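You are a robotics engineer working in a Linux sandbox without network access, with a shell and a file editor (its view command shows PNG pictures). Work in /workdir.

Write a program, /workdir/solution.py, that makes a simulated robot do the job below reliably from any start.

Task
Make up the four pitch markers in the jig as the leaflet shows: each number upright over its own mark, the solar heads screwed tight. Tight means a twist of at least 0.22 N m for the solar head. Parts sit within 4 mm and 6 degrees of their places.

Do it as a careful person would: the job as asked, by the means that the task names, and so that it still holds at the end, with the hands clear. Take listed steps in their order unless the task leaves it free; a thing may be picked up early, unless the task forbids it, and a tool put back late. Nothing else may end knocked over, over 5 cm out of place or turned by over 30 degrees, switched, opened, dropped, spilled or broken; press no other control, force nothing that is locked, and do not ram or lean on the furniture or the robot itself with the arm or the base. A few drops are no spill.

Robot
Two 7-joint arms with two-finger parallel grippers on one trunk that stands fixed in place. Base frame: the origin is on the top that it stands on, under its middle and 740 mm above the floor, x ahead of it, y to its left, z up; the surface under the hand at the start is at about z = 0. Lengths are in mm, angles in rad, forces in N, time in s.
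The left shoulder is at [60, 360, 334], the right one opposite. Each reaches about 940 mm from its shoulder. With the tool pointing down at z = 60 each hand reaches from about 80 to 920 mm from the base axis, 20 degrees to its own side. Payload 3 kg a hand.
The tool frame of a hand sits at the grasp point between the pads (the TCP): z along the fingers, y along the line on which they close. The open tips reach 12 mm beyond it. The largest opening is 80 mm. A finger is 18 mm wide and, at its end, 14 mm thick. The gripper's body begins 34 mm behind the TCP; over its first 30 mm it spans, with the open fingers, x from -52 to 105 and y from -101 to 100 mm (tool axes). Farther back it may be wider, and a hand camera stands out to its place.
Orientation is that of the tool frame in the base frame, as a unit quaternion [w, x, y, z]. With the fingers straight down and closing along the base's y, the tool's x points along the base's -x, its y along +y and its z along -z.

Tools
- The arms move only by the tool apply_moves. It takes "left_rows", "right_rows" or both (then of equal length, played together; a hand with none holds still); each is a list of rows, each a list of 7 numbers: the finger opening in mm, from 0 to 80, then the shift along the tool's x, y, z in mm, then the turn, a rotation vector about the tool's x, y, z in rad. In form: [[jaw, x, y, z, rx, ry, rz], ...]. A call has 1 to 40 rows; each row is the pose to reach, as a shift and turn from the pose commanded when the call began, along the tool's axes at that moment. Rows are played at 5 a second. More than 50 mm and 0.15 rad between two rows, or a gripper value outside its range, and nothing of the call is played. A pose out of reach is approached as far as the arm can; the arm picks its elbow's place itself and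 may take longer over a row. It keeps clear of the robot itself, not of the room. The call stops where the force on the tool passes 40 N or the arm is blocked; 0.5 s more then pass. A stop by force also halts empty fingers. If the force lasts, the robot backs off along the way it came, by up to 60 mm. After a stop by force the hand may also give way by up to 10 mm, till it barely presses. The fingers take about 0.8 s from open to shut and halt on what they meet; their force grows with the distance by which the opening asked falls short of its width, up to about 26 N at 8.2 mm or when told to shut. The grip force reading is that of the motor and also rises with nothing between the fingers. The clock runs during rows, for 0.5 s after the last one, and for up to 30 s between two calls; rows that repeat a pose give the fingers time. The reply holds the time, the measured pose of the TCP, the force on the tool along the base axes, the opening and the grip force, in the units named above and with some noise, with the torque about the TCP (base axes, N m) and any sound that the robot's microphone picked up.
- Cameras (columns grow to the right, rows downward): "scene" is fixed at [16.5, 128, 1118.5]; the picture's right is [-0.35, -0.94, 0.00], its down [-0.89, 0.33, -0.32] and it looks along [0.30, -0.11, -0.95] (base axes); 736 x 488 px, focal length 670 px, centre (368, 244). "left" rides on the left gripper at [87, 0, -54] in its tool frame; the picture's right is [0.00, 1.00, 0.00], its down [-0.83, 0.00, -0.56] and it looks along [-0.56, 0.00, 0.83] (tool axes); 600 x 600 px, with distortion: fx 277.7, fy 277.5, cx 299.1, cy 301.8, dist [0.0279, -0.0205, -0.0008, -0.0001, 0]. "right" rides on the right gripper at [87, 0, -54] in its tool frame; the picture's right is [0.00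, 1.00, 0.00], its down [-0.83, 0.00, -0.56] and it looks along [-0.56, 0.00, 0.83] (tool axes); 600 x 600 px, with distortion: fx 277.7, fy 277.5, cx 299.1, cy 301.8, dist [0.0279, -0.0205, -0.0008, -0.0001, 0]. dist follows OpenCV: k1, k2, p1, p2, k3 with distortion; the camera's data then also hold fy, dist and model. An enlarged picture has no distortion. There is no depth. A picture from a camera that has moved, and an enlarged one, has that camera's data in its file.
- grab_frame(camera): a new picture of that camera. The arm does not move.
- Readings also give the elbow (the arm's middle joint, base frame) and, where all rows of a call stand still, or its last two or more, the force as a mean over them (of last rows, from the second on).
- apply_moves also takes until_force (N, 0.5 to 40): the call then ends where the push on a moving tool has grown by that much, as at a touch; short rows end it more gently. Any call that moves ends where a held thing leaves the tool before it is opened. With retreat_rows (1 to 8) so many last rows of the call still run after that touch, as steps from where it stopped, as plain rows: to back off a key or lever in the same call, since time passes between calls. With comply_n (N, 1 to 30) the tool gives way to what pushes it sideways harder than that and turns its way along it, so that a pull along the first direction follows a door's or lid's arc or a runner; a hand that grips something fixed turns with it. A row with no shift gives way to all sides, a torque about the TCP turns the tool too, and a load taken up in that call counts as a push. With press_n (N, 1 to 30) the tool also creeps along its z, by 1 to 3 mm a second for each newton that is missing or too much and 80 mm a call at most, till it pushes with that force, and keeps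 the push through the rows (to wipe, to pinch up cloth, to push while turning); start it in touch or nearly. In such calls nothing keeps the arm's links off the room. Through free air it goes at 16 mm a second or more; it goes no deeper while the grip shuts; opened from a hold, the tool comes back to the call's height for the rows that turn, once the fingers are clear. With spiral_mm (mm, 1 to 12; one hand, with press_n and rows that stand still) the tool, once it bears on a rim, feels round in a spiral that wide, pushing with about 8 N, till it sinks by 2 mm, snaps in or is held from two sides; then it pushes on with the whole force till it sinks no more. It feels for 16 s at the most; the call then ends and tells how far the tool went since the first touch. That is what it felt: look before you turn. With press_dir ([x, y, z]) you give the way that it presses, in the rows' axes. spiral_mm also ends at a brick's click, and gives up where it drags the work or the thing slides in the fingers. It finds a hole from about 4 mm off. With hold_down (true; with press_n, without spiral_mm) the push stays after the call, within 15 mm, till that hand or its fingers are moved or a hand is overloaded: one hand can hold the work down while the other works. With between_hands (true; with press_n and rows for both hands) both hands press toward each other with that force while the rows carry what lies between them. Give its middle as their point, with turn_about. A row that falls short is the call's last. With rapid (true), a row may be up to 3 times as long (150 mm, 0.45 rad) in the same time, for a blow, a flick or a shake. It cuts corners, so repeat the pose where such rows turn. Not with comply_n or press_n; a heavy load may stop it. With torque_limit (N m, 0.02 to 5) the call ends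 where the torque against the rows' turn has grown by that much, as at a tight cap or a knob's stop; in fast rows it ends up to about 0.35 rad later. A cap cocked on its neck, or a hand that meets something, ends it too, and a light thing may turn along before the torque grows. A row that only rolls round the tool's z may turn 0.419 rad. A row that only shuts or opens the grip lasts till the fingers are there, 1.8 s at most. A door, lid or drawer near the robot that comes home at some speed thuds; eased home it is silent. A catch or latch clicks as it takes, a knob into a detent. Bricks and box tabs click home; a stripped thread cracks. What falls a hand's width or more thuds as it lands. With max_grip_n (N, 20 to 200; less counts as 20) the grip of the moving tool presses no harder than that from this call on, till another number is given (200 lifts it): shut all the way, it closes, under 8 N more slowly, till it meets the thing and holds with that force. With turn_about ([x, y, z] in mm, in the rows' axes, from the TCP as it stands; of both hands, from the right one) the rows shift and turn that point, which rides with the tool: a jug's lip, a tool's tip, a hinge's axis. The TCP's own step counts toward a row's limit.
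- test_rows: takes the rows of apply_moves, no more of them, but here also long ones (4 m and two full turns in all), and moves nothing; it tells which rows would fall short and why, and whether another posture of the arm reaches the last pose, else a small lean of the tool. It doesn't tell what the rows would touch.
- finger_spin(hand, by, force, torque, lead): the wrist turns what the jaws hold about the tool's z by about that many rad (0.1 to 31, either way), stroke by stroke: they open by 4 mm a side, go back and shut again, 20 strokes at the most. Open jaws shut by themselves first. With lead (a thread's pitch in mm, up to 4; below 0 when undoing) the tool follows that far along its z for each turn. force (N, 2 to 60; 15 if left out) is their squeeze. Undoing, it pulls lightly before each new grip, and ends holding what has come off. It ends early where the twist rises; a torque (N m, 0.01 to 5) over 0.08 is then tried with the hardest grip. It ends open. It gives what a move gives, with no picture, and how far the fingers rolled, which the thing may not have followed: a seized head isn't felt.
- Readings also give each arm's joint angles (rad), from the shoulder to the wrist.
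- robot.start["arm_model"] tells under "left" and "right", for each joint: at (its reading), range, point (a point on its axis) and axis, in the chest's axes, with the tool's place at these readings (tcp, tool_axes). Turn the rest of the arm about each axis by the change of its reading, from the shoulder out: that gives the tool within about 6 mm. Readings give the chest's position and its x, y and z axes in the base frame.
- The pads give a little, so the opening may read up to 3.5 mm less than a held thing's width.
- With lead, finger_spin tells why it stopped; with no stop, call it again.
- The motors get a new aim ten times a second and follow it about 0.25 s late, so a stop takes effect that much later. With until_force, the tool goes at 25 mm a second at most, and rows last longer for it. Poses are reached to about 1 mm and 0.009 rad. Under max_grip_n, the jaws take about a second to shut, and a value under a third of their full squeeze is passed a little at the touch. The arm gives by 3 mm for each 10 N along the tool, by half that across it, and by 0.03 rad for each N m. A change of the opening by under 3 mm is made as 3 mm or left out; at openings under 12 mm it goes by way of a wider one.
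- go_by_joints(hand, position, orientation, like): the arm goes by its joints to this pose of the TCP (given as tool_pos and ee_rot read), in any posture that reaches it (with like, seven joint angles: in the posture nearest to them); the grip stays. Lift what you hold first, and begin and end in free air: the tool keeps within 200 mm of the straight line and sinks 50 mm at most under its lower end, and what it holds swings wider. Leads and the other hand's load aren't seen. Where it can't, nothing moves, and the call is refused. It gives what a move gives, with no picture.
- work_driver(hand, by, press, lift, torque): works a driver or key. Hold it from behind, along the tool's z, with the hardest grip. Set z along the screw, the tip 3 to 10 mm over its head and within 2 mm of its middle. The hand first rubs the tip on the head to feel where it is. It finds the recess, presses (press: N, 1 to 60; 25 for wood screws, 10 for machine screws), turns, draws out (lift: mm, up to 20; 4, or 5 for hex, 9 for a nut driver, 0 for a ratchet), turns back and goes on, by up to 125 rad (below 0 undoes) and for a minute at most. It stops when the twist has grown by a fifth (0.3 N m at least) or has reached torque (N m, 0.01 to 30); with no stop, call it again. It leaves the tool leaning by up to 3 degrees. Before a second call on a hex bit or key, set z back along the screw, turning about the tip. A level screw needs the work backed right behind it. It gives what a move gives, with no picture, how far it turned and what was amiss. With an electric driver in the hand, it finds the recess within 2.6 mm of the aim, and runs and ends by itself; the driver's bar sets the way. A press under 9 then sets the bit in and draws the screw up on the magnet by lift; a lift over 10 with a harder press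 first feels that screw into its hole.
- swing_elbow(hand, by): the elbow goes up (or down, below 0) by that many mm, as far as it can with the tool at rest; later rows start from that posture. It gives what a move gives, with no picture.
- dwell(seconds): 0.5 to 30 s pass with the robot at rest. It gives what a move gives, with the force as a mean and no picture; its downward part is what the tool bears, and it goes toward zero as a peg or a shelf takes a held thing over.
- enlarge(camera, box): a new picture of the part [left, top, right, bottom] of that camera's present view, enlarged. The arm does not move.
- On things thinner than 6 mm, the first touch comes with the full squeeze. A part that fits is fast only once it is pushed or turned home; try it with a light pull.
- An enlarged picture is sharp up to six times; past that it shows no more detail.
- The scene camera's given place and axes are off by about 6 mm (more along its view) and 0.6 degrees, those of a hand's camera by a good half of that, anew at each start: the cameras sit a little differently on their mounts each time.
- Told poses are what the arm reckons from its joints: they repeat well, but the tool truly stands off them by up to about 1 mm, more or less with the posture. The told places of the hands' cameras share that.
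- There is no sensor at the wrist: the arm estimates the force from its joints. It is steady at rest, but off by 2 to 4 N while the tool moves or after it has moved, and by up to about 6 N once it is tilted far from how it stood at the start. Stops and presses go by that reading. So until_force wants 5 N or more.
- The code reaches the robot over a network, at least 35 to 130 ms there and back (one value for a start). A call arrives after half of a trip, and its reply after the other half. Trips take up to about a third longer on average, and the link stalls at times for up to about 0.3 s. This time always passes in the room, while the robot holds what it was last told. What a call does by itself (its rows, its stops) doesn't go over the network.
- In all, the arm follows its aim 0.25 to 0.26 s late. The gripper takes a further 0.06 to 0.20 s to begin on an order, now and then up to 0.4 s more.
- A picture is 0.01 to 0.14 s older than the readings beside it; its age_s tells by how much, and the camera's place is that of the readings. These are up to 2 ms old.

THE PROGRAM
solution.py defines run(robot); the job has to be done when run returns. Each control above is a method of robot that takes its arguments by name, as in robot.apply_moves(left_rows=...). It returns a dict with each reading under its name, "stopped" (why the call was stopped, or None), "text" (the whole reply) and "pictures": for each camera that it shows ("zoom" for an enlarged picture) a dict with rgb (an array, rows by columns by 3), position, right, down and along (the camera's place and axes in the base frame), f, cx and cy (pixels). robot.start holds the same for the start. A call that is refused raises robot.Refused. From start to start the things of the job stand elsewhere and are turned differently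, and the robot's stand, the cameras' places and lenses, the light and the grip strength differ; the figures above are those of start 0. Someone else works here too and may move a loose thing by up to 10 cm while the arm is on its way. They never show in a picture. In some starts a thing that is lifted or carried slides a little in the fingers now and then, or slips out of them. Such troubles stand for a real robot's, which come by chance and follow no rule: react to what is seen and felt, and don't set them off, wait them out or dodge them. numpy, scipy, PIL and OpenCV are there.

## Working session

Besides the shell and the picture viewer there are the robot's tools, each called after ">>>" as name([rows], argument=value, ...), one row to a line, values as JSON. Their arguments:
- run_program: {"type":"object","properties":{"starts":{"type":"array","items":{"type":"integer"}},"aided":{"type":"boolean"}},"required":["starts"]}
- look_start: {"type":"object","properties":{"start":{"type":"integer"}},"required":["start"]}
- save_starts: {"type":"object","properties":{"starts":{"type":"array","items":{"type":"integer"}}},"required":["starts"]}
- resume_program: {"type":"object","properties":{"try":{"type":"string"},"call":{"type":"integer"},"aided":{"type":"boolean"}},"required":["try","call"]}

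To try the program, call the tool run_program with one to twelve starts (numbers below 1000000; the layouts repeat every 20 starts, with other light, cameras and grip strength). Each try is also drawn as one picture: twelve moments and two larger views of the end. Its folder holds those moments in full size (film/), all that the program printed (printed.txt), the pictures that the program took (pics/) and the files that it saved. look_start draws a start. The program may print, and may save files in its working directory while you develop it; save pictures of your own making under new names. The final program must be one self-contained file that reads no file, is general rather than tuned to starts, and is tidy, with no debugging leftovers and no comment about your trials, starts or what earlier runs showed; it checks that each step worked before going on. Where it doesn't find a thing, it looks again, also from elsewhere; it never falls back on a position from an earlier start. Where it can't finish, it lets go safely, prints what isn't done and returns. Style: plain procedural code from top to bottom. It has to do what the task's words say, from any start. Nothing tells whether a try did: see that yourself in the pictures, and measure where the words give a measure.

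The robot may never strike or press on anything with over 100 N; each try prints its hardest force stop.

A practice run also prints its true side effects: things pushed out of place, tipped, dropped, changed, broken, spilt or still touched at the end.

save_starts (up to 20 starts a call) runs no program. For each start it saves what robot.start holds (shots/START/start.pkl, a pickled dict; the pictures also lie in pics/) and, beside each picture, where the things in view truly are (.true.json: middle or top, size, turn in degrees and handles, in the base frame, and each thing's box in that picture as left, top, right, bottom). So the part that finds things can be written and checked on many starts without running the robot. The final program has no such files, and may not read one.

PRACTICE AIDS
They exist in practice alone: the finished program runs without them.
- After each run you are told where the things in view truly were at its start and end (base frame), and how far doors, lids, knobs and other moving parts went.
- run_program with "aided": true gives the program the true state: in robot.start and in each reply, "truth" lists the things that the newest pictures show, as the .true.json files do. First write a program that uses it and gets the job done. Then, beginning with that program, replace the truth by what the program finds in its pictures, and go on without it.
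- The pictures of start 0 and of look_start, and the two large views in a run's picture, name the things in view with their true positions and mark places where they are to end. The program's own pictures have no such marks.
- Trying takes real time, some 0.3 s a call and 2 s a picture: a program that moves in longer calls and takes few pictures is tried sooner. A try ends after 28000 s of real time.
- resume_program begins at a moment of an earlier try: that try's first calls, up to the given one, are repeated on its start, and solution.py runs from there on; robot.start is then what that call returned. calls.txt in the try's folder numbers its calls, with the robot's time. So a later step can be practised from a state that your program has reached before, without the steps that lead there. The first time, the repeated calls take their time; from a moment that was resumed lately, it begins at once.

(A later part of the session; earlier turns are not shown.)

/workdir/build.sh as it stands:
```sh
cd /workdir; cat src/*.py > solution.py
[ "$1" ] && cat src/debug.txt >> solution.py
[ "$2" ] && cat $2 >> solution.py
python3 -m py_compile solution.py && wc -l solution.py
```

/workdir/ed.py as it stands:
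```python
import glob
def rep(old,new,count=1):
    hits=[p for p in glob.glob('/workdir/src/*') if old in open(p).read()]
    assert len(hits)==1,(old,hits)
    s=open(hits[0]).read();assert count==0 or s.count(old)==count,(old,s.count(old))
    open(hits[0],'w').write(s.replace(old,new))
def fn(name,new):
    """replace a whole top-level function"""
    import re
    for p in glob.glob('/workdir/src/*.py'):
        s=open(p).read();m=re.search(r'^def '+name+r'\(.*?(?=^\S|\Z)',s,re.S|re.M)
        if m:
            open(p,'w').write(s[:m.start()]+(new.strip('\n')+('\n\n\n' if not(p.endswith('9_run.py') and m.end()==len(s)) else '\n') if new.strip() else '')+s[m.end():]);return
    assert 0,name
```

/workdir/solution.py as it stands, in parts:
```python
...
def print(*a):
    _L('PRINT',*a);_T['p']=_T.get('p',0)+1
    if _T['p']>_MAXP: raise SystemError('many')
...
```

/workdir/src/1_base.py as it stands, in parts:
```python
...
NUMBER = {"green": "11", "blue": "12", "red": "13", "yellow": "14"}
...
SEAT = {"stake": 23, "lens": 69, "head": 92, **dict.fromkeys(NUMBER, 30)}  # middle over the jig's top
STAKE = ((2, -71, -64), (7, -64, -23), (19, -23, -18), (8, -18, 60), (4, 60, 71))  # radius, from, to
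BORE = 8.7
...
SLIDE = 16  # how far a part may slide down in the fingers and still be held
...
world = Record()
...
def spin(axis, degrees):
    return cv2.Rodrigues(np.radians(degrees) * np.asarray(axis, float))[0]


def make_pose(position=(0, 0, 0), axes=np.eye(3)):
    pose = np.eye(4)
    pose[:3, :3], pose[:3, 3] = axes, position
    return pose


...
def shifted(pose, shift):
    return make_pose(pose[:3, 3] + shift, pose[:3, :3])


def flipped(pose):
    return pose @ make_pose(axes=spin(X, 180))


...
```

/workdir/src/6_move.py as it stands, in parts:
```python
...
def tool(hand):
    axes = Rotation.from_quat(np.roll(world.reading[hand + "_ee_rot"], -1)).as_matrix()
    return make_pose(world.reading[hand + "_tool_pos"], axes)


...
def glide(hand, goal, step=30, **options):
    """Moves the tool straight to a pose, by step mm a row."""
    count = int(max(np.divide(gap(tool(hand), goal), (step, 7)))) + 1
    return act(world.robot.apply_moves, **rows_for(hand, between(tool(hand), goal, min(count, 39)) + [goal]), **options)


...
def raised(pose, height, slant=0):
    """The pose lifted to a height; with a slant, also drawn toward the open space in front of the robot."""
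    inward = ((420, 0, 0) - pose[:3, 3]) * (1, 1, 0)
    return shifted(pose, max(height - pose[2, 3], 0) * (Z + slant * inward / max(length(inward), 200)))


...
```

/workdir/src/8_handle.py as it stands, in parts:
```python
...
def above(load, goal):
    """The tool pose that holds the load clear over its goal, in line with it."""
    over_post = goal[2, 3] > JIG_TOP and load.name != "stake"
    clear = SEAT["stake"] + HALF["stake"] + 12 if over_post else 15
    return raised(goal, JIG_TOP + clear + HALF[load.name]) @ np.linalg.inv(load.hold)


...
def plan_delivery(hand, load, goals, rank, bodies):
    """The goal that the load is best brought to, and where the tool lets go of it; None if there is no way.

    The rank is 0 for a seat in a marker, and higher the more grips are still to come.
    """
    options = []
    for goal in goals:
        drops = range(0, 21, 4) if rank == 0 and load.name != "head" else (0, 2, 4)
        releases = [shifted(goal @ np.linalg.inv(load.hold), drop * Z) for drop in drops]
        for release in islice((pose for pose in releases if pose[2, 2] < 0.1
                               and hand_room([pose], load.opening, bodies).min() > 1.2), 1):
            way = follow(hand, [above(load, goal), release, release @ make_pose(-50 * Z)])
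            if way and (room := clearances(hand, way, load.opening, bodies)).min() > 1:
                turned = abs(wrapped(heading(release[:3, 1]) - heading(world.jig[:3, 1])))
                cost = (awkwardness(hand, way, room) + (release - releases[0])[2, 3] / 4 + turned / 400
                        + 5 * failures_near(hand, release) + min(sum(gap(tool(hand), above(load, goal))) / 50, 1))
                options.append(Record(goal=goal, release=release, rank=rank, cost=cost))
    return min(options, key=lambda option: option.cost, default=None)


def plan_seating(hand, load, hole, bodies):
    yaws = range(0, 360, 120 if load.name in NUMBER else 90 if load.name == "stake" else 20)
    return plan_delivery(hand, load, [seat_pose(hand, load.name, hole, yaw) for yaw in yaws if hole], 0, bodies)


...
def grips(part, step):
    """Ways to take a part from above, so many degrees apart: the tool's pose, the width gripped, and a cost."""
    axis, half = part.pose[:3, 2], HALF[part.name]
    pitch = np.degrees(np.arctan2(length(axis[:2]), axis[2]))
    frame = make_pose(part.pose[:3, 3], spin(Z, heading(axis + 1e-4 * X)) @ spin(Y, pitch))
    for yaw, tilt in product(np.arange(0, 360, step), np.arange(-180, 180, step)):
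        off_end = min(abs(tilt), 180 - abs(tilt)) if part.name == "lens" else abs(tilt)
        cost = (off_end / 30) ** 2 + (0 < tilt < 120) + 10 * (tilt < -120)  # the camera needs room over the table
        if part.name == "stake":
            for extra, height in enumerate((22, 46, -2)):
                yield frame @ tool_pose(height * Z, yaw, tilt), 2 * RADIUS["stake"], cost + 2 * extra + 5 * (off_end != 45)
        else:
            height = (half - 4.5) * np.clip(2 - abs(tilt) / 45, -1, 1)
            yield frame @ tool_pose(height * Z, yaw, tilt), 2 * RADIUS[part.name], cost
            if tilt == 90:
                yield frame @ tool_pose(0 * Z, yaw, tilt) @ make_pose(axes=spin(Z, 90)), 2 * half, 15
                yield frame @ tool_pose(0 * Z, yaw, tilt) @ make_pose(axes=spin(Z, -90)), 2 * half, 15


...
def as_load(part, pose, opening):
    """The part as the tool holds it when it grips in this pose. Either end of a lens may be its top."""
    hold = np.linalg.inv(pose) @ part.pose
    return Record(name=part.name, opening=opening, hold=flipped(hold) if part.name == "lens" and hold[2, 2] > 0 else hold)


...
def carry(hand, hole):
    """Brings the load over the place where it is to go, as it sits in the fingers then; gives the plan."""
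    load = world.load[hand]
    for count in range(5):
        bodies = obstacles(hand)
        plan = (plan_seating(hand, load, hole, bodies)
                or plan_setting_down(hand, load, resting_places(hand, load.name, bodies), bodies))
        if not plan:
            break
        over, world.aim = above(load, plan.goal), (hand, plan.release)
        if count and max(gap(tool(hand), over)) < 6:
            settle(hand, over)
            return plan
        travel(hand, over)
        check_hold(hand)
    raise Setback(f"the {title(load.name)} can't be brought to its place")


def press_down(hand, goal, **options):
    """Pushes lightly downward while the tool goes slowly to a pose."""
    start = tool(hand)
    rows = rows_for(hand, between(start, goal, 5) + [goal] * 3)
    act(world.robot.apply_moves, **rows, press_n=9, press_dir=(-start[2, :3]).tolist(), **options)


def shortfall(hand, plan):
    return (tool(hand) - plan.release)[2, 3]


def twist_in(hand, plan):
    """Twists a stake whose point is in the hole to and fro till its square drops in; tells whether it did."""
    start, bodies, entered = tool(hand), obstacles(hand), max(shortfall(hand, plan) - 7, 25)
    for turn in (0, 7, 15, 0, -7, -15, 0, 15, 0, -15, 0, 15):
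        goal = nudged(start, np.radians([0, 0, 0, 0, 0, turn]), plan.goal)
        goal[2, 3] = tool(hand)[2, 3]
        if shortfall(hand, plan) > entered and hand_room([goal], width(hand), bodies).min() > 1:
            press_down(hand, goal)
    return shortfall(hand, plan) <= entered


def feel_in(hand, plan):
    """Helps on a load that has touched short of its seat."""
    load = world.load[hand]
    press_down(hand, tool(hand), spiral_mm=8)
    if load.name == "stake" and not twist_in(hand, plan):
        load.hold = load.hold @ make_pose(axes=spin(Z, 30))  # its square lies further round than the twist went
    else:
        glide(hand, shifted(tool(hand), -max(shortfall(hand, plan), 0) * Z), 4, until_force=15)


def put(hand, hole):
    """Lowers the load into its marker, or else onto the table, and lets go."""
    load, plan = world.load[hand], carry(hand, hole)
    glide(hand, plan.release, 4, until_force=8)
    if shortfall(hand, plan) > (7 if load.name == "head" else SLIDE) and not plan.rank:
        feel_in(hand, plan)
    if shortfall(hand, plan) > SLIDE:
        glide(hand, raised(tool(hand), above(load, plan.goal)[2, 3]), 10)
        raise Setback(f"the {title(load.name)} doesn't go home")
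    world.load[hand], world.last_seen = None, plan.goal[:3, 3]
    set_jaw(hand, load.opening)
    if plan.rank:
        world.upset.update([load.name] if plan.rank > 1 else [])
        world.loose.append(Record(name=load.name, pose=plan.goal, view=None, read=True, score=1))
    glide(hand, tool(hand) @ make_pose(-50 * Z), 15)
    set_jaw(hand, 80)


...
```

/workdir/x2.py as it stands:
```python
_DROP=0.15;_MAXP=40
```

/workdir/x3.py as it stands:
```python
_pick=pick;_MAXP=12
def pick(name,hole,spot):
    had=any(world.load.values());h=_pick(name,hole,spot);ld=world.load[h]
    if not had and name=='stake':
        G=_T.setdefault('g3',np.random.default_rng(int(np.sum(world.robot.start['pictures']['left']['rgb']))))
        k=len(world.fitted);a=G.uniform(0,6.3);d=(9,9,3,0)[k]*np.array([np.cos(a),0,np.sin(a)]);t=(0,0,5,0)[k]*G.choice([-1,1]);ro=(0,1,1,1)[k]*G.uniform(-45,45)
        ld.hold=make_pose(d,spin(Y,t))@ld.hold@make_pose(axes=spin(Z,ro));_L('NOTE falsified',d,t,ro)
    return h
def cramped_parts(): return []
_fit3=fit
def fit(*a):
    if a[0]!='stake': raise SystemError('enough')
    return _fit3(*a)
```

```bash
cd /workdir && cat > lg.py <<'E'
import sys,re
# lg.py dir from to : compact log
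d,a,b=sys.argv[1],int(sys.argv[2]),int(sys.argv[3]);pat=sys.argv[4] if len(sys.argv)>4 else None;last=None
for l in open(f'runs/{d}/log.txt'):
    m=re.match(r'\[(\d+) ',l)
    if not m or not a<=int(m[1])<=b or 'travel' in l and 'stopped' not in l or 'STEP' in l: continue
    if pat and not re.search(pat,l): continue
    l=re.sub(r"stopped in row \d+ \(\w+ hand\): |\.0\b| \d+s(?=\])|,|feel_in/|pick/|carry/|arrive/|the force on the tool changed.*",'',re.sub(' +',' ',l.strip()))
    if 'twist_in' in l:
        m=re.search(r'\] .*?\[\S+ \S+ (\S+)\].*tilt (\d+).*yaw (\S+)',l);print(f" {m[1]}/{m[3]}" if m else ' ?',end='');continue
    print('\n'+l[:190],end='')
E
python3 lg.py 032_start20 50 150; python3 lg.py 032_start21 50 363 'NOTE f|press_down|PRINT|DONE' | cut -c1-230 | head -60
```

```text
[56] CAL left 6 [0.03 0.84 1.81] [-0.08 -0.04 0.14] [373.76 -19.85 50] -0.01 0.5
[56] SEE green:1.21/0 yellow:1.17/1.6 blue:1.08/2.4 stake:0.86/1.3 stake:0.84/0.7 stake:0.84/0.6 stake:0.83/1 lens:0.83/2
[56] SEE green:1.21/0.8 red:1.26/0.6 blue:1.09/0.4 head:1.28/0.7 head:1.24/0.1 head:1.24/1.3 head:1.23/0.8 lens:0.99/2.2 lens:0.85/0.1 lens:0.94/0.9 lens:0.82/0.6
[56] SEE yellow:1.25/0.5 head:1.27/0.9 head:1.27/0.3 head:1.26/0.3 head:1.26/1 green:0.92/0.5 blue:0.81/1.3 lens:0.98/2.1 stake:0.97/1.4 stake:0.95/1.3 stake:0.90/1.2 lens:0.90/1.9 stake:0.8
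[56] SEE blue:1.13/0.4 yellow:1.09/0.3 green:1.09/1 head:1.27/0.2 head:1.27/0.4 head:1.27/0.2 head:1.18/1 stake:0.92/1.1 lens:0.89/1 stake:0.89/1.7 stake:0.87/0.4 lens:0.71/0.7
[56] SEE blue:1.12/0.6 head:1.20/0.3 green:0.83/1.4 head:1.05/0.4 lens:0.93/1.7 lens:0.90/2.1 lens:0.86/0.9
[56] SEE green:1.00/1.3 stake:0.89/1.3 stake:0.89/1.6 lens:0.87/0.9 lens:0.83/0.8
[56] SEE head:1.28/0.1 head:1.28/0.2 head:1.27/0.2 blue:0.98/0.2 head:1.20/0.7 green:0.66/1.7 lens:0.89/0.2 lens:0.67/1.2
[56] SEE green:1.16/0.9 yellow:1.11/2.3 head:1.27/0.8 blue:0.80/0.9 lens:0.99/0.3 stake:0.81/1.9 stake:0.69/2
[56] SEE green:1.19/0.7 blue:1.05/1.1 head:1.28/0.3 head:1.23/0.7 head:1.20/0.9 lens:0.91/0.6 lens:0.82/1.6
[56] SEE blue:1.12/0.6 green:1.09/0.6 yellow:1.05/0.5 head:1.26/0.4 head:1.26/0.4 head:1.26/0.3 head:1.17/1.1 stake:0.92/0.5 stake:0.92/0.6 stake:0.88/0.9 lens:0.87/0.8 lens:0.73/0.2
[56] SEE green:1.13/0.9 blue:1.00/0.9 head:0.96/0.9 lens:0.92/0.3 stake:0.72/0.8
[56] SEE green:1.00/0.4 stake:0.90/0.9 stake:0.88/0.7 lens:0.85/0.7 lens:0.84/1.1
[56] SEE head:1.29/0.4 head:1.27/0.2 head:1.25/0.6 blue:0.96/0.3 head:1.18/0.7 green:0.68/1.2 lens:0.86/0.7 lens:0.64/0.5
[56] SEE green:1.15/0.7 blue:1.03/1 head:1.26/1 head:1.25/0.7 head:1.21/0.3 lens:0.89/0.6 lens:0.80/1
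[56] SEE green:1.19/0.9 yellow:1.11/1.7 head:1.26/0.4 lens:1.00/0.1 stake:0.79/2 stake:0.66/2
[62] SEE yellow:1.25/0.3 green:1.20/1 head:1.29/0.7 head:1.26/0.7 head:1.25/0.1 head:1.21/0.3 lens:0.98/1.2 blue:0.82/0.9 stake:0.94/1.4 lens:0.89/0.5 stake:0.86/0.4 lens:0.80/1.1 stake:0.74
[62] GRIP stake [466.84 260.26 28] [0.8 0.6 -0] ('left' 37 0.71 30 13.5) 3.44
[67] SEE stake:0.93/0.8 stake:0.84/0.3 stake:0.77/0.2 stake:0.64/0.2
[67] GRIP stake [467.2 260.87 28] [0.8 0.6 -0] ('left' 37 0.71 30 11.9) 0.18
[68] apply glide l [486.6 275.1 61] F [-0.3 0.9 3.5] w 30.1
[69] apply glide l [485.9 274.8 29.8] F [-1.3 1.6 2.3] w 30.1
[70] apply set_jaw l [485.9 274.8 29.9] F [-1.4 1.5 2.5] w 15.5
[71] apply glide l [485.9 274.7 78.8] F [0.7 1.5 -1] w 15.5 held [-0.6 -0.3 -0.5] tilt 90/90 yaw -53
[71] NOTE falsified [3.86 0 -8.13] 0 -0
[77] apply put/glide l [367.8 114.9 144.1] F [1.1 1 1.5] w 15.5 held [-3.9 -0.3 7.9] tilt 0/0 yaw 90 {'stopped': '
[78] apply put/press_down l [374.8 114.5 96.3] F [1.2 0.5 2.5] w 15.5 held [-3.8 0.6 8] tilt 1/1 yaw 90 {'stopped': 'it sank and bears again or is held from two sides; the comm' 'the left to
[79] apply put/glide l [375.2 114.6 96.1] F [0 2.2 11.7] w 15.5 held [-3.4 0.6 7.3] tilt 0/1 yaw 90
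[80] apply put/set_jaw l [375.1 114.7 96.1] F [1.3 0.9 2] w 30.4
[81] apply put/glide l [410.6 114.2 128.5] F [-0.3 1.7 0.3] w 30.4
[82] apply put/set_jaw l [410.6 114.3 128.5] F [-0.3 1.7 0.3] w 79.6
[84] DONE stake 135 ([0.2 -0.1 -0.1] 90 0) []
[84] GRIP stake [437.17 300.7 28] [0.8 0.6 -0] ('left' 37 0.71 30 13.4) 3.09
[87] SEE yellow:0.80/0.8 stake:0.91/0.4 stake:0.86/0.6 stake:0.70/0.5
[87] GRIP stake [437.14 300.67 28] [0.8 0.6 -0] ('left' 37 0.71 30 11.6) 0.19
[88] apply glide l [456.3 315.2 61.1] F [-0.1 -0.2 1.6] w 30.2
[89] apply glide l [455.4 314.7 29.3] F [-0.2 -0.6 2.3] w 30.2
[90] apply set_jaw l [455.4 314.6 29.4] F [-0.2 -0.4 2] w 15.7
[91] apply glide l [455.9 315 79.7] F [0.2 -0.5 -1.5] w 15.7 held [-0.4 -0 0.1] tilt 90/90 yaw -52
[91] NOTE falsified [-8.45 0 -3.08] 0 -32.74
[98] apply put/glide l [377.2 21.1 132.6] F [0.5 3 2.5] w 15.7 held [7.7 0.1 3.3] tilt 3/0 yaw 32 {'stopped': '
[99] apply put/press_down l [378.3 16.2 130.5] F [4.9 7 6.5] w 15.5 held [4.6 0 3.5] tilt 5/1 yaw 59 {'the left tool went since the first touch': [1.4 -4.8 -2.2]} 130.5/59 129.9/65 128.7/73 130.4/60 130.9/53 130.9/44 130.4/59 128.4/74 129.8/63 131/47 130.2/61 127.5/77
[112] apply put/glide l [378.4 17.7 148] F [1.4 -0.2 0] w 15.3 held [4.1 -0.2 3.3] tilt 5/0 yaw 77
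[112] PRINT the stake doesn't go home
[118] apply put/settle/glide l [378.9 26 150.8] F [0.5 2.1 0.6] w 15.3 held [4.4 -0.1 4] tilt 5/0 yaw 119
[119] apply put/glide l [378.7 24.5 141.1] F [0.7 0.9 1.7] w 15.3 held [4.1 0.4 3.4] tilt 5/0 yaw 119 {'stopped': '
[120] apply put/press_down l [380.1 19.4 140.3] F [3.7 4.8 10.4] w 15.3 held [2.4 0.5 3.9] tilt 7/1 yaw 118 {'the left tool went since the first touch': [1 -5.4 -0.4]} 140.6/118 140.7/125 140.6/133 140.3/118 140.5/111 140.7/103 140.6/118 140.5/133 140.5/118 140.6/103 140.5/118 140.5/133
[133] apply put/glide l [380.4 21.7 148.7] F [0.9 0.1 -2] w 15.3 held [2.9 0.3 3.9] tilt 8/1 yaw 132
[133] PRINT the stake doesn't go home
[139] apply put/glide l [378.8 22.5 140.3] F [0.6 1.4 3.5] w 15.3 held [2.4 0.5 4] tilt 8/0 yaw 88 {'stopped': '
[140] apply put/press_down l [382.5 25.2 137.5] F [0.4 3.8 8.1] w 15.5 held [-0 0.7 5.4] tilt 16/1 yaw 86 {'the left tool went since the first touch': [3.7 2.8 -2.8]} 137.2/86 137.1/93 137.1/101 136.9/86 136.7/79 136.5/71 136.5/85 136.4/100 136.1/86 136/71
[62] NOTE falsified [-3.65 0 -8.23] 0 -0
[69] apply put/press_down l [374.4 118.1 95.9] F [-1.7 -0.7 -1.5] w 14.8 held [2.6 -0.3 9.4] tilt 0/1 yaw 177 {'stopped': 'it sank and bears again or is held from two sides; the comm' 'the l
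[75] DONE stake 135 ([-0.5 0.4 0.2] 177 0) []
[84] NOTE falsified [-2.94 0 -8.51] 0 -37.8
[91] apply put/press_down l [370.1 26.6 131.8] F [8.7 -1.3 7.2] w 15.1 held [1.6 -0.7 7.4] tilt 5/1 yaw 55 {'the left tool went since the first touch': [-5 1 -1.7]} 131.8/55 131.3/63 130.2/71 131.4/58 131.8/50 132/41 131.9/54 130.
[104] PRINT the stake doesn't go home
[111] apply put/press_down l [376.4 32.5 129.1] F [-4.7 2.5 10.7] w 14.8 held [1.2 0.8 5.5] tilt 8/1 yaw 22 {'the left tool went since the first touch': [1.6 5.3 -2]} 129/22 129.9/28 130.5/37 129.3/22 128.1/14 125.9/6 125.3/7 125.
[122] PRINT the stake doesn't go home
[130] apply put/press_down l [375.3 31.7 118.6] F [0.8 -2.3 -3.4] w 14.8 held [1.1 0.7 4.8] tilt 8/1 yaw 1 {'stopped': 'it sank and bears again or is held from two sides; the comm' 'the left
[132] PRINT the stake doesn't go home
[139] apply put/press_down l [374.1 33.1 138.6] F [-1.6 -2.1 7.3] w 14.6 held [1.7 0.7 4.2] tilt 14/1 yaw -2 {'the left tool went since the first touch': [-1.4 5.9 -1.4]} 138.6/-2 138.5/5 138.5/13 138.6/-2 138.8/-9 138.6/-17 138.5
[152] PRINT the stake doesn't go home
[159] apply put/press_down l [366.3 27.3 138] F [0.8 -6.6 6.9] w 14.6 held [1.4 0.4 3.6] tilt 15/1 yaw 57 {'the left tool went since the first touch': [-6.1 1.9 -0.4]} 138/57 137.9/64 138/72 138.2/57 138/50 137.9/42 138/57 138/72 
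[172] PRINT the stake doesn't go home
[179] apply put/press_down l [367.6 27.2 137.5] F [-1 -7.6 6.8] w 14.6 held [1.6 0.6 2.8] tilt 17/1 yaw 27 {'the left tool went since the first touch': [-6.1 0.7 -0.8]} 137.3/27 137.3/33 137.3/42 137.2/27 137/20 137/11 136.8/26 13
[192] PRINT the stake doesn't go home
[200] apply put/press_down l [370 24.8 135.7] F [0.3 -3.9 6] w 14.6 held [2.2 -0 2.5] tilt 20/1 yaw -4 {'the left tool went since the first touch': [-5.1 -2.1 -1.1]} 135.7/-4 135.8/2 135.8/11 135.7/-4 135.6/-11 135.6/-19 135.8/-4 
[213] PRINT the stake doesn't go home
[220] apply put/press_down l [392.6 27.9 96.7] F [-1.1 -4.1 0.2] w 14.6 held [1.9 -0.1 0.8] tilt 31/8 yaw 58 {'stopped': 'it sank and bears again or is held from two sides; the comm' 'the le
[239] NOTE falsified [6.7 0 -6.01] 0 -14.05
[248] apply put/press_down l [373.3 25.9 131.5] F [0.6 -3.2 -1.4] w 15.5 held [-6.8 0.8 6.7] tilt 3/3 yaw 14 {'stopped': 'it sank and bears again or is held from two sides; the comm' 'the le 131.4/13 131.7/15 132.1/17 121/2
[258] DONE stake 45 ([-0.7 0.4 0.1] 0 0) []
[268] NOTE falsified [2.94 0 0.61] -5 -27.57
[278] apply put/press_down l [376.7 -61.6 132.4] F [0 -2.4 -0.1] w 15.5 held [-1.9 1.1 -2.7] tilt 3/3 yaw 28 {'stopped': 'it sank and bears again or is held from two sides; the comm' 'the le 132.4/27 132.9/34 133.1/42 132.6/28 131
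[294] DONE stake -45 ([-1 0.4 -0] 0 0) []
[294] PRINT no stake can be reached
[313] NOTE falsified [0 0 -0] 0 -43.99
[332] NOTE falsified [-0 0 -0] 0 -20.25
[339] apply put/press_down r [381.2 -159.1 134.5] F [0.3 3.3 2.5] w 14.6 held [-0.9 0.5 1.6] tilt 2/1 yaw -47 {'stopped': 'it sank and bears again or is held from two sides; the com' 'the ri 134.5/-47 134.5/-40 134.2/-32 134.8/-47
[352] PRINT the stake doesn't go home
[363] DONE stake -135 ([-1.2 0.4 -0.2] -91 0) []
```

```bash
cd /workdir && python3 - <<'E'
from ed import *
fn('feel_in','''
def feel_in(hand, plan):
    """Helps on a load that has touched short of its seat. A stake that is far short stands beside its hole."""
    load = world.load[hand]
    if load.name != "stake" or shortfall(hand, plan) > 41:
        press_down(hand, tool(hand), spiral_mm=7)
    if load.name == "stake" and not twist_in(hand, plan):
        load.hold = load.hold @ make_pose(axes=spin(Z, 45))  # its square lies further round than the twist went
    else:
        glide(hand, shifted(tool(hand), -max(shortfall(hand, plan), 0) * Z), 4, until_force=15)
''')
rep('''        plan = (plan_seating(hand, load, hole, bodies)
''','''        plan = (load.misses < 2 and plan_seating(hand, load, hole, bodies)
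''')
rep('''"""Brings the load over the place where it is to go, as it sits in the fingers then; gives the plan."""''',
'''"""Brings the load over its seat, or over the table if it needs another grip; gives the plan."""''')
rep('''        glide(hand, raised(tool(hand), above(load, plan.goal)[2, 3]), 10)
''','''        load.misses += 1
        glide(hand, raised(tool(hand), above(load, plan.goal)[2, 3]), 10)
''')
rep('''    return Record(name=part.name, opening=opening, hold=flipped(hold) if part.name == "lens" and hold[2, 2] > 0 else hold)''',
'''    hold = flipped(hold) if part.name == "lens" and hold[2, 2] > 0 else hold
    return Record(name=part.name, opening=opening, hold=hold, misses=0)''')
rep("enumerate((22, 46, -2))","enumerate((22, 46, -2, -45))")
E
./build.sh debug x3.py
```

```text
1600 solution.py
```

>>> run_program(starts=[20,21,23], aided=true)

```text
start 20: the program ran to its end; ended at 349 s after 162 calls; force stops 0; side effects: wm stake1 is still touched; picture: runs/033_start20/film.png
truly, at the start (base frame, mm): marker stake middle [377.0, 381.0, 28.0], turned -53.0 degrees; green number sleeve middle [532.0, 0.0, 25.0], turned 60.0 degrees; marker lens middle [323.0, -391.0, 14.0], turned -91.0 degrees; marker stake middle [407.0, 341.0, 28.0], turned -53.0 degrees; blue number sleeve middle [293.0, -103.0, 25.0], turned -79.0 degrees; marker lens middle [468.0, -73.0, 14.0], turned 126.0 degrees; marker stake middle [437.0, 301.0, 28.0], turned -53.0 degrees; red number sleeve middle [322.0, -519.0, 25.0], turned 80.0 degrees; marker lens middle [229.0, -315.0, 14.0], turned -81.0 degrees; marker stake middle [468.0, 261.0, 28.0], turned -53.0 degrees; yellow number sleeve middle [155.0, 221.0, 25.0], turned -131.0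 degrees; marker lens middle [573.0, -239.0, 14.0], turned 72.0 degrees; solar head middle [276.0, -199.0, 9.0], turned 90.0 degrees; solar head middle [452.0, -211.0, 9.0], turned -128.0 degrees; solar head middle [428.0, -326.0, 9.0], turned 99.0 degrees; solar head middle [514.0, -392.0, 9.0], turned 24.0 degrees
truly, at the end (base frame, mm): marker stake middle [377.0, 381.0, 28.0], turned -53.0 degrees; green number sleeve middle [532.0, 0.0, 25.0], turned 60.0 degrees; marker lens middle [323.0, -391.0, 14.0], turned -91.0 degrees; marker stake middle [371.0, -59.0, 133.0], turned 1.0 degrees; blue number sleeve middle [293.0, -103.0, 25.0], turned -79.0 degrees; marker lens middle [468.0, -73.0, 14.0], turned 126.0 degrees; marker stake middle [374.0, 25.0, 73.0], turned 91.0 degrees; red number sleeve middle [322.0, -519.0, 25.0], turned 80.0 degrees; marker lens middle [229.0, -315.0, 14.0], turned -81.0 degrees; marker stake middle [374.0, 115.0, 73.0], turned 90.0 degrees; yellow number sleeve middle [155.0, 221.0, 25.0], turned -131.0 degrees; marker lens middle [573.0, -239.0, 14.0], turned 72.0 degrees; solar head middle [276.0, -199.0, 9.0], turned 90.0 degrees; solar head middle [428.0, -326.0, 9.0], turned 99.0 degrees; solar head middle [514.0, -392.0, 9.0], turned 24.0 degrees; marker leaflet middle [691.0, 96.0, 133.0], turned -89.0 degrees
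CRASH

start 21: the program ran to its end; ended at 234 s after 122 calls; force stops 0; side effects: wm stake3 is still touched; picture: runs/033_start21/film.png
truly, at the start (base frame, mm): marker stake middle [441.0, 353.0, 28.0], turned -70.0 degrees; green number sleeve middle [448.0, 64.0, 25.0], turned 34.0 degrees; marker lens middle [528.0, -182.0, 14.0], turned -25.0 degrees; marker stake middle [458.0, 306.0, 28.0], turned -70.0 degrees; blue number sleeve middle [291.0, 55.0, 25.0], turned 152.0 degrees; marker lens middle [428.0, -446.0, 14.0], turned 132.0 degrees; marker stake middle [475.0, 259.0, 28.0], turned -70.0 degrees; red number sleeve middle [434.0, -275.0, 25.0], turned -93.0 degrees; marker lens middle [542.0, -68.0, 14.0], turned -95.0 degrees; marker stake middle [492.0, 212.0, 28.0], turned -70.0 degrees; yellow number sleeve middle [277.0, 234.0, 25.0], turned 124.0 degrees; marker lens middle [363.0, -350.0, 14.0], turned -55.0 degrees; solar head middle [267.0, -260.0, 9.0], turned 39.0 degrees; solar head middle [443.0, -71.0, 9.0], turned -57.0 degrees; solar head middle [514.0, -254.0, 9.0], turned -88.0 degrees; solar head middle [554.0, -343.0, 9.0], turned -45.0 degrees
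truly, at the end (base frame, mm): marker stake middle [441.0, 353.0, 28.0], turned -70.0 degrees; green number sleeve middle [448.0, 64.0, 25.0], turned 34.0 degrees; marker lens middle [528.0, -182.0, 14.0], turned -25.0 degrees; marker stake middle [458.0, 306.0, 28.0], turned -70.0 degrees; blue number sleeve middle [291.0, 55.0, 25.0], turned 152.0 degrees; marker lens middle [428.0, -446.0, 14.0], turned 132.0 degrees; marker stake middle [374.0, 115.0, 73.0], turned 0.0 degrees; red number sleeve middle [434.0, -275.0, 25.0], turned -93.0 degrees; marker lens middle [542.0, -68.0, 14.0], turned -95.0 degrees; marker stake middle [204.0, -100.0, 66.0], turned -91.0 degrees; marker lens middle [363.0, -350.0, 14.0], turned -55.0 degrees; solar head middle [267.0, -260.0, 9.0], turned 39.0 degrees; solar head middle [443.0, -71.0, 9.0], turned -57.0 degrees; solar head middle [514.0, -254.0, 9.0], turned -88.0 degrees; solar head middle [554.0, -343.0, 9.0], turned -45.0 degrees; marker leaflet middle [684.0, -45.0, 133.0], turned -91.0 degrees
CRASH

start 23: the program ran to its end; ended at 460 s after 222 calls; force stops 0; side effects: none; picture: runs/033_start23/film.png
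truly, at the start (base frame, mm): marker stake middle [386.0, 619.0, 28.0], turned -80.0 degrees; green number sleeve middle [469.0, 153.0, 25.0], turned -78.0 degrees; marker lens middle [271.0, -21.0, 14.0], turned 132.0 degrees; marker stake middle [395.0, 570.0, 28.0], turned -80.0 degrees; blue number sleeve middle [502.0, 225.0, 25.0], turned -81.0 degrees; marker lens middle [272.0, 135.0, 14.0], turned 36.0 degrees; marker stake middle [403.0, 521.0, 28.0], turned -80.0 degrees; red number sleeve middle [497.0, -60.0, 25.0], turned -160.0 degrees; marker lens middle [187.0, 13.0, 14.0], turned 81.0 degrees; marker stake middle [412.0, 471.0, 28.0], turned -80.0 degrees; yellow number sleeve middle [153.0, 548.0, 25.0], turned 121.0 degrees; marker lens middle [303.0, -91.0, 14.0], turned 177.0 degrees; solar head middle [187.0, -252.0, 9.0], turned 69.0 degrees; solar head middle [465.0, 58.0, 9.0], turned -158.0 degrees; solar head middle [349.0, -238.0, 9.0], turned -135.0 degrees; solar head middle [575.0, -283.0, 9.0], turned -118.0 degrees
truly, at the end (base frame, mm): marker stake middle [374.0, 45.0, 73.0], turned 94.0 degrees; green number sleeve middle [469.0, 153.0, 25.0], turned -78.0 degrees; marker lens middle [271.0, -21.0, 14.0], turned 132.0 degrees; marker stake middle [374.0, 135.0, 73.0], turned 0.0 degrees; marker lens middle [272.0, 135.0, 14.0], turned 36.0 degrees; marker stake middle [374.0, 225.0, 73.0], turned 1.0 degrees; red number sleeve middle [497.0, -60.0, 25.0], turned -160.0 degrees; marker lens middle [187.0, 13.0, 14.0], turned 81.0 degrees; yellow number sleeve middle [153.0, 548.0, 25.0], turned 121.0 degrees; marker lens middle [303.0, -91.0, 14.0], turned 177.0 degrees; solar head middle [187.0, -252.0, 9.0], turned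 69.0 degrees; solar head middle [465.0, 58.0, 9.0], turned -158.0 degrees; solar head middle [349.0, -238.0, 9.0], turned -135.0 degrees; solar head middle [575.0, -283.0, 9.0], turned -118.0 degrees; marker leaflet middle [650.0, 127.0, 133.0], turned -88.0 degrees
CRASH
```

```bash
cd /workdir && for s in 20 21 23; do python3 lg.py 033_start$s 50 363 'NOTE f|press_down|PRINT|DONE|put/glide.*stopped' | cut -c1-260; echo; tail -7 runs/033_start$s/log.txt | head -5| cut -c1-160; done
```

```text
[71] NOTE falsified [3.86 0 -8.13] 0 -0
[77] apply put/glide l [367.3 116 144.3] F [1.3 1.2 2.5] w 15.5 held [-3.1 -0.9 8.3] tilt 0/0 yaw 90 {'stopped': '
[78] apply put/press_down l [374.6 115.3 96.2] F [-0.1 0.7 1] w 15.5 held [-3.3 -0.6 8.4] tilt 1/0 yaw 90 {'stopped': 'it sank and bears again or is held from two sides; the comm' 'the left 
[84] DONE stake 135 ([0.3 -0.3 -0.1] 90 0) []
[91] NOTE falsified [-8.45 0 -3.08] 0 -32.74
[99] apply put/glide l [376.1 21.8 134.3] F [1.7 1.5 2.5] w 15.7 held [7.9 0.3 3] tilt 2/0 yaw 32 {'stopped': '
[100] apply put/press_down l [373.8 26.3 131.5] F [0.1 -1.7 9.9] w 15.1 held [6.9 0.2 1.3] tilt 2/1 yaw 59 {'the left tool went since the first touch': [-2.6 5.1 -2.2]} 131.5/59 130.8/66 129.6/74 131.2/64 131.5/56 131.8/48 131.1/63 128.4/79 128.4/77 130/69 126
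[118] DONE stake 45 ([0.2 -0.3 -0] 91 0) []
[127] NOTE falsified [2.11 0 -2.13] -5 -26.76
[134] apply put/glide l [373.9 -63.4 144] F [0.9 1.1 3] w 15.7 held [-0.9 -0 0.7] tilt 5/0 yaw 27 {'stopped': '
[135] apply put/press_down l [371.1 -59.4 132.6] F [0.4 1.3 4.8] w 15.7 held [-0.2 -0.6 0.8] tilt 5/0 yaw 27 {'stopped': 'it sank and bears again or is held from two sides; the comm' 'the le 132.6/27 133.1/34 133.1/42 132.3/27 131.4/20 129.9/12 130.3/14 131.8/
[147] PRINT the stake doesn't go home
[154] apply put/glide l [373.5 -62.7 145.1] F [-0.2 0.5 3.1] w 15.5 held [0.5 -0 1] tilt 8/0 yaw 15 {'stopped': '
[155] apply put/press_down l [370.9 -58.8 131.3] F [1.1 1.8 2] w 15.5 held [0.6 0.2 1.1] tilt 6/1 yaw 14 {'stopped': 'it sank and bears again or is held from two sides; the comm' 'the left t 131.3/13 131.7/16 132.6/21 129.2/6 121.9/0
[162] PRINT the stake doesn't go home
[162] PRINT the stake can't be brought to its place
[162] PRINT the stake can't be brought to its place
[162] PRINT the stake can't be brought to its place
[162] PRINT the stake can't be brought to its place
[162] PRINT the stake can't be brought to its place
[162] PRINT the stake can't be brought to its place
[162] PRINT the stake can't be brought to its place
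[162] PRINT the stake can't be brought to its place
[162] PRINT the stake can't be brought to its place
[162] PRINT the stake can't be brought to its place
[162] PRINT the stake can't be brought to its place

    ~~~~~^^^^^^^^^
  File "solution.py", line 1510, in print
    if _T['p']>_MAXP: raise SystemError('many')
                      ^^^^^^^^^^^^^^^^^^^^^^^^^
SystemError: many

[62] NOTE falsified [7.64 0 4.75] 0 -0
[68] apply put/glide l [374.8 118.2 129.6] F [-0.7 -1 -3.5] w 14.6 held [-7.8 -0.5 -3.7] tilt 0/0 yaw -171 {'stopped': '
[70] PRINT the stake doesn't go home
[77] apply put/glide l [376.7 115.4 129.7] F [1.4 -3.1 0.5] w 14.6 held [-7.9 0.7 -3.3] tilt 1/0 yaw 99 {'stopped': '
[79] PRINT the stake doesn't go home
[98] NOTE falsified [0.42 0 8.99] 0 0
[104] apply put/glide l [374.6 110 104.3] F [-0.2 -1.3 -1.5] w 15.4 held [-0.9 0.8 -8.1] tilt 2/1 yaw 0 {'stopped': '
[109] DONE stake 135 ([-0.8 0.4 0.1] 0 0) []
[122] NOTE falsified [0.31 0 -8.99] 0 -27.79
[122] PRINT the stake can't be brought to its place
[122] PRINT the stake can't be brought to its place
[122] PRINT the stake can't be brought to its place
[122] PRINT the stake can't be brought to its place
[122] PRINT the stake can't be brought to its place
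[122] PRINT the stake can't be brought to its place
[122] PRINT the stake can't be brought to its place
[122] PRINT the stake can't be brought to its place
[122] PRINT the stake can't be brought to its place
[122] PRINT the stake can't be brought to its place
[122] PRINT the stake can't be brought to its place

    ~~~~~^^^^^^^^^
  File "solution.py", line 1510, in print
    if _T['p']>_MAXP: raise SystemError('many')
                      ^^^^^^^^^^^^^^^^^^^^^^^^^
SystemError: many

[64] NOTE falsified [-0.69 0 -8.97] 0 0
[70] apply put/glide l [372.1 315 106.8] F [5 -4.1 1.1] w 15.6 held [1.5 0.3 8.3] tilt 3/0 yaw 90 {'stopped': '
[76] DONE stake 135 ([0.2 -0.2 -0.1] 90 0) []
[83] NOTE falsified [0.03 0 -9] 0 -24.55
[90] apply put/glide l [372.4 229.1 144.8] F [2.5 -1.9 0.3] w 15.4 held [-0.4 0.5 9] tilt 0/0 yaw 25 {'stopped': '
[91] apply put/press_down l [372.7 225.5 133.2] F [1.3 -0.1 2.4] w 15.4 held [-0 -0.4 9.1] tilt 2/2 yaw 24 {'stopped': 'it sank and bears again or is held from two sides; the comm' 'the left 133.1/24 133.7/31 134.1/39 133.2/24 132/17 130.4/9 130.5/10 130.8/13 
[106] DONE stake 45 ([0 -0.2 -0] 1 0) []
[116] NOTE falsified [2.97 0 -0.43] 5 -24.03
[123] apply put/glide l [373.7 135.5 143.9] F [-0.6 -2.1 1] w 15.6 held [-4.1 -0.5 1] tilt 5/0 yaw 24 {'stopped': ' 143.8/24 143.8/31 143.6/39 143.9/24 143.9/17 143.8/10 143.8/24 143.8/40 143.7/25 143.7/10 143.7/24 143.6/40
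[136] PRINT the stake doesn't go home
[142] apply put/glide l [373.5 135.8 143.7] F [1.8 -1.3 3] w 15.6 held [-4.3 -0.4 0.9] tilt 5/0 yaw 69 {'stopped': '
[143] apply put/press_down l [369.3 139.5 143.5] F [2.2 -4.1 9.5] w 15.6 held [-5 -0.5 1.4] tilt 6/0 yaw 70 {'the left tool went since the first touch': [-4.5 4 -0.3]} 143.7/70 143.6/76 143.5/85 143.5/70 143.4/63 143.4/55 143.5/69 143.2/85 143.2/70 143.1/55 14
[156] PRINT the stake doesn't go home
[176] NOTE falsified [0.1 0 -3] -5 -34.95
[183] apply put/glide l [373.7 135.5 142.4] F [-2.8 -1.1 -1.3] w 14.6 held [1.7 -0.7 5] tilt 5/0 yaw -22 {'stopped': '
[184] apply put/press_down l [371 128 130] F [0.3 -0.9 -1.6] w 14.6 held [2.2 -0.6 4.9] tilt 3/2 yaw -20 {'stopped': 'it sank and bears again or is held from two sides; the comm' 'the left t 130/-20 128.7/-13 126.1/-5 125.7/-5 122/-4
[195] DONE stake -45 ([-0.1 -0.2 0] 0 0) []
[205] NOTE falsified [-0 0 0] 0 10.85
[213] apply put/glide l [376.1 44.9 129.7] F [1.8 -4.9 2.3] w 15.4 held [-0.6 0.3 -0.3] tilt 0/0 yaw 79 {'stopped': ' 129.6/79 123.4/86 115.6/94
[222] DONE stake -135 ([-0.3 -0.2 0.1] 94 0) []

       ~~~~^^^^^^^^^^^^
  File "solution.py", line 1599, in fit
    if a[0]!='stake': raise SystemError('enough')
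                      ^^^^^^^^^^^^^^^^^^^^^^^^^^^
SystemError: enough
```

```bash
cd /workdir && export OMP_NUM_THREADS=1 && python3 - <<'E'
from ed import *
rep("max(shortfall(hand, plan) - 7, 25)","max(shortfall(hand, plan) - 7, SLIDE)")
rep('''    if load.name != "stake" or shortfall(hand, plan) > 41:''','''    if load.name != "stake" or (tool(hand) @ load.hold - plan.goal)[2, 3] > 41:''')
rep('''        drops = range(0, 21, 4) if rank == 0 and load.name != "head" else (0, 2, 4)
''','')
rep('''    options = []
    for goal in goals:
''','''    options, drops = [], [0, 2, *range(4, (TABLE_DROP if rank else SEAT_DROP)[load.name] + 1, 4)]
    for goal in goals:
''')
rep('''STAKE = ((2,''','''SEAT_DROP = {"stake": 12, "lens": 20, "head": 4, **dict.fromkeys(NUMBER, 20)}  # how high up a part may be let go
TABLE_DROP = {"stake": 24, "lens": 4, "head": 4, **dict.fromkeys(NUMBER, 4)}
STAKE = ((2,''')
E
./build.sh debug x3.py; cat mock.py; (timeout 500 python3 t23.py 1 45 > o1.txt 2>&1 & timeout 500 python3 t23.py 3 45 > o2.txt 2>&1; wait; cat o1.txt o2.txt | grep -E "stake|NONE|3 .3")
```

```text
1601 solution.py
import off
from off import *
G=vars(off)
class Refused(Exception): pass
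class Mock:
    Refused=Refused
    def __init__(s): s.start=S0;s.q={h:np.array(S0[h+'_joint angles']) for h in HANDS};s.w=dict.fromkeys(HANDS,80);s.n=0
    def rep(s,stop=None):
        s.n+=1;r={'stopped':stop}
        for h in HANDS:
            p=arm_frames(h,s.q[h])[0];r.update({h+'_joint angles':s.q[h],h+'_tool_pos':p[:3,3],h+'_ee_rot':np.roll(Rotation.from_matrix(p[:3,:3]).as_quat(),1),h+'_gripper_width':s.w[h]})
        return r
    def apply_moves(s,left_rows=None,right_rows=None,**k):
        h='left' if left_rows else 'right';p=arm_frames(h,s.q[h])[0]
        for r in left_rows or right_rows:
            q=solve_arm(h,p@make_pose(r[1:4],cv2.Rodrigues(np.array(r[4:],float))[0]),s.q[h])
            if q is not None: s.q[h]=q
        s.w[h]=r[0] or s.thick
        return s.rep()
    def go_by_joints(s,hand,position,orientation,like): s.q[hand]=np.array(like);return s.rep()
    def dwell(s,seconds): return s.rep()
def layout(seed):
    g=np.random.default_rng(seed);j=np.array([g.choice([274,324,374,374]),g.choice([-220,-120,-70,-20,30,80,180]),50.])
    if j[0]<300: j[1]=np.clip(j[1],-120,120)
    world.jig=make_pose(j);world.leaflet=make_pose(j+(g.uniform(175,245),g.uniform(-100,100),-50),spin(Z,g.uniform(-5,5)));world.jig_for=dict.fromkeys(HANDS,world.jig)
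    for i in range(99):
        a=spin(Z,g.uniform(-40,40));c=j+(g.uniform(-50,95),g.uniform(290,370),-22)
        P=[Record(name='stake',pose=make_pose(c+a[:,1]*k,a@spin(Y,90)),score=1) for k in(-75,-25,25,75)]
        if min(distance(b,to_base(p.pose,part_points('stake'))).min() for p in P for b in fixtures()[1:])>15: break
    for n in [*NUMBER]+['lens']*4+['head']*4:
        while True:
            p=np.array([g.uniform(40,730),j[1]+g.uniform(-520,400 if n in NUMBER else 50),HALF[n]])
            if length(p[:2]-j[:2])<520 and min(length(p[:2]-shoulder(h)[:2]) for h in HANDS)>150 and length(p[:2])>130 and min(distance(b,p) for b in fixtures()[1:]+part_solids(P))>RADIUS[n]+(25 if p[1]>j[1]+200 else 8) and not(to_local(world.leaflet,p)[0]>-35 and abs(to_local(world.leaflet,p)[1])<250): break
        P.append(Record(name=n,pose=make_pose(p),score=1))
    return P
def trial(seed):
    R=Mock();vars(world).update(robot=R,reading=dict(S0),lost=None,fitted=[],load=dict.fromkeys(HANDS),jaw=dict.fromkeys(HANDS,80),failed=[])
    world.loose=layout(seed);out=[];t=time.time()
    for names in (['stake']*4,[*NUMBER],['lens']*4,['head']*4):
        for name,hole in zip(names,HOLES):
            R.thick=2*RADIUS[name]
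            for part in [p for p in world.loose if p.name==name]:
                plan=plan_grip(part,hole)
                if plan: break
            try:
                if not plan: raise Setback('nogrip')
                hand,pose=plan;travel(hand,shifted(pose,70*Z));world.loose=[p for p in world.loose if p is not part]
                set_jaw(hand,0);ld=world.load[hand]=Record(name=name,hold=np.linalg.inv(pose)@part.pose)
                pl=plan_delivery(hand,ld,seats(hand,name,hole));goal,drop=pl.goal,pl.drop;travel(hand,above(ld,goal));arrive(hand,shifted(goal@np.linalg.inv(ld.hold),drop*Z));world.load[hand]=None
                arrive(hand,tool(hand)@make_pose(-50*Z));set_jaw(hand,80)
                tl=round(np.degrees(np.arcsin(pose[2,0])))
                if tl!=(42 if name=='stake' else 0) or drop>(12 if name in NUMBER else 0): out.append(f'{name[:2]}{tl}/{drop}')
            except Setback as e:
                out.append(f'**{name}{part.pose[:2,3].round().tolist()}>{hole} {e}{"+" if any(world.load.values()) else ""}**');world.loose=[p for p in world.loose if p is not part];world.load=dict.fromkeys(HANDS)
            world.fitted.append(Record(name=name,hole=hole,pose=seat_pose('left',name,hole)))
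    return f"{seed} {world.jig[:2,3].tolist()} {world.leaflet[:2,3].round().tolist()} {time.time()-t:.0f}s "+' '.join(out)
if __name__=='__main__':
    from multiprocessing import Pool
    for r in Pool(2).imap(trial,range(int(sys.argv[1]),int(sys.argv[2]))): print(r,flush=True)
10 stake 98 [ 283. -187.] [ -91. -267.] 33 l0 3s
6 stake 98 [510. -12.] [136.   8.] 14 r0 11s
1 stake 98 [501. 145.] [126. 165.] 9 r0 3s
12 stake 98 [ 280. -365.] [ -94. -445.] 58 r1 r0 15s
10 stake 98 [ 207. -304.] [-167. -384.] 31 NONE 6s
4 stake 98 [ 181. -214.] [-194. -195.] 8 l0 9s
13 stake 98 [ 405. -251.] [  81. -281.] 0 l1 l0 24s
6 stake 98 [ 468. -147.] [  94. -127.] 12 l1 l0 17s
5 stake 98 [572. 389.] [198. 408.] 35 l1 l0 24s
13 stake 98 [500. 183.] [176. 153.] 21 r1 r0 12s
8 stake 98 [494. 378.] [120. 298.] 11 l0 3s
13 stake 98 [249.  11.] [-75. -19.] 4 r1 r0 17s
1 stake 98 [278.  -5.] [-97.  15.] 2 r0 2s
5 stake 98 [186. 303.] [-188.  322.] 11 NONE 5s
13 stake 98 [302. 277.] [-22. 247.] 15 r0 5s
8 stake 98 [256. -57.] [-118. -137.] 18 l0 3s
1 stake 98 [165. 221.] [-210.  241.] 15 r0 2s
6 stake 98 [107. -96.] [-267.  -76.] 8 l0 2s
12 stake 98 [528. 138.] [154.  58.] 2 r1 r0 24s
12 yellow 180 [183. 420.] [-191.  340.] 13 l3 l2 l0 23s
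13 stake 98 [428. 153.] [104. 123.] 58 l1 l0 20s
4 stake 98 [ 566. -428.] [ 191. -409.] 8 r0 2s
8 stake 98 [ 138. -151.] [-236. -231.] 28 l1 l0 16s
```

```bash
cd /workdir; python3 - <<'E'
import glob,re
tot=0
for f in sorted(glob.glob('runs/0*/log.txt')):
    L=open(f).read().split('\n');ns=sum('pick/set_jaw' in l and re.search(r' w 1[3-6]\.',l) is not None for l in L);tot+=ns
    no=sum('pick/set_jaw' in l for l in L)-ns
    ev=[]
    for i,l in enumerate(L):
        if 'PRINT' in l and 'slipped' in l and not any('NOTE drop' in x for x in L[i-3:i]):
            p=L[i-1];m=re.search(r'\] +(\S+) (\S+) . (\[.*?\])',p);ev.append((l.split('PRINT the')[1][:10],m and m[2][-28:],m and m[3]))
    print(f[5:-8],ns,no,*ev)
print(tot)
E
```

```text
010_start0 0 0
011_start0 2 0
012_start0 4 0
012_start1 3 0
012_start2 4 0
012_start3 4 9
013_start0 0 0
014_start4 0 0
014_start9 0 0
015_start4 0 0
016_start7 1 0
017_start4 4 4 (' sleeve 14', 'place/travel/go_to/glide', '[504.6, 156.0, 235.6]')
017_start7 4 7
018_start4 0 0
019_start7 4 7
020_start7 0 0
021_start27 1 0
022_start27 0 0
023_start27 4 5
024_start20 4 12
024_start27 4 13
025_start21 4 13
025_start22 4 13
025_start23 4 13 (' sleeve 14', 'put/carry/travel/go_to/glide', '[152.2, 549.1, 209.0]')
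025_start24 4 12
025_start25 4 4
025_start26 4 15 (' sleeve 13', 'pick/arrive/glide', '[310.3, -431.8, 95.8]') (' sleeve 14', 'put/carry/travel/go_to/glide', '[497.8, 47.8, 259.8]')
026_start25 4 14 (' lens slip', 'pick/arrive/glide', '[133.8, -118.0, 74.0]')
026_start28 1 0
026_start29 4 14
026_start30 1 0
026_start31 4 12
026_start32 4 13
026_start33 4 13
027_start30 0 0
028_start30 0 0
029_start28 5 13 (' head slip', 'pick/arrive/glide', '[488.8, -12.8, 61.7]')
029_start30 4 12
030_start34 7 27 (' lens slip', 'pick/arrive/glide', '[503.9, -222.9, 73.2]') (' lens slip', 'pick/arrive/glide', '[563.2, -426.1, 73.6]')
030_start35 6 27 (' lens slip', 'pick/arrive/glide', '[561.3, -136.3, 72.8]') (' lens slip', 'put/carry/travel/go_to/glide', '[476.9, -225.6, 166.5]') (' head slip', 'put/carry/travel/go_to/glide', '[334.6, -327.0, 163.0]')
030_start36 5 26 (' sleeve 13', 'rry/travel/go_to/turn_joints', '[313.4, -86.0, 260.5]')
030_start37 7 12
030_start38 5 21
030_start39 6 0
031_start37 6 2
032_start20 3 0
032_start21 6 0
033_start20 3 0
033_start21 3 0
033_start23 5 0
160
```

```bash
cd /workdir; ./build.sh debug x2.py
```

```text
1589 solution.py
```

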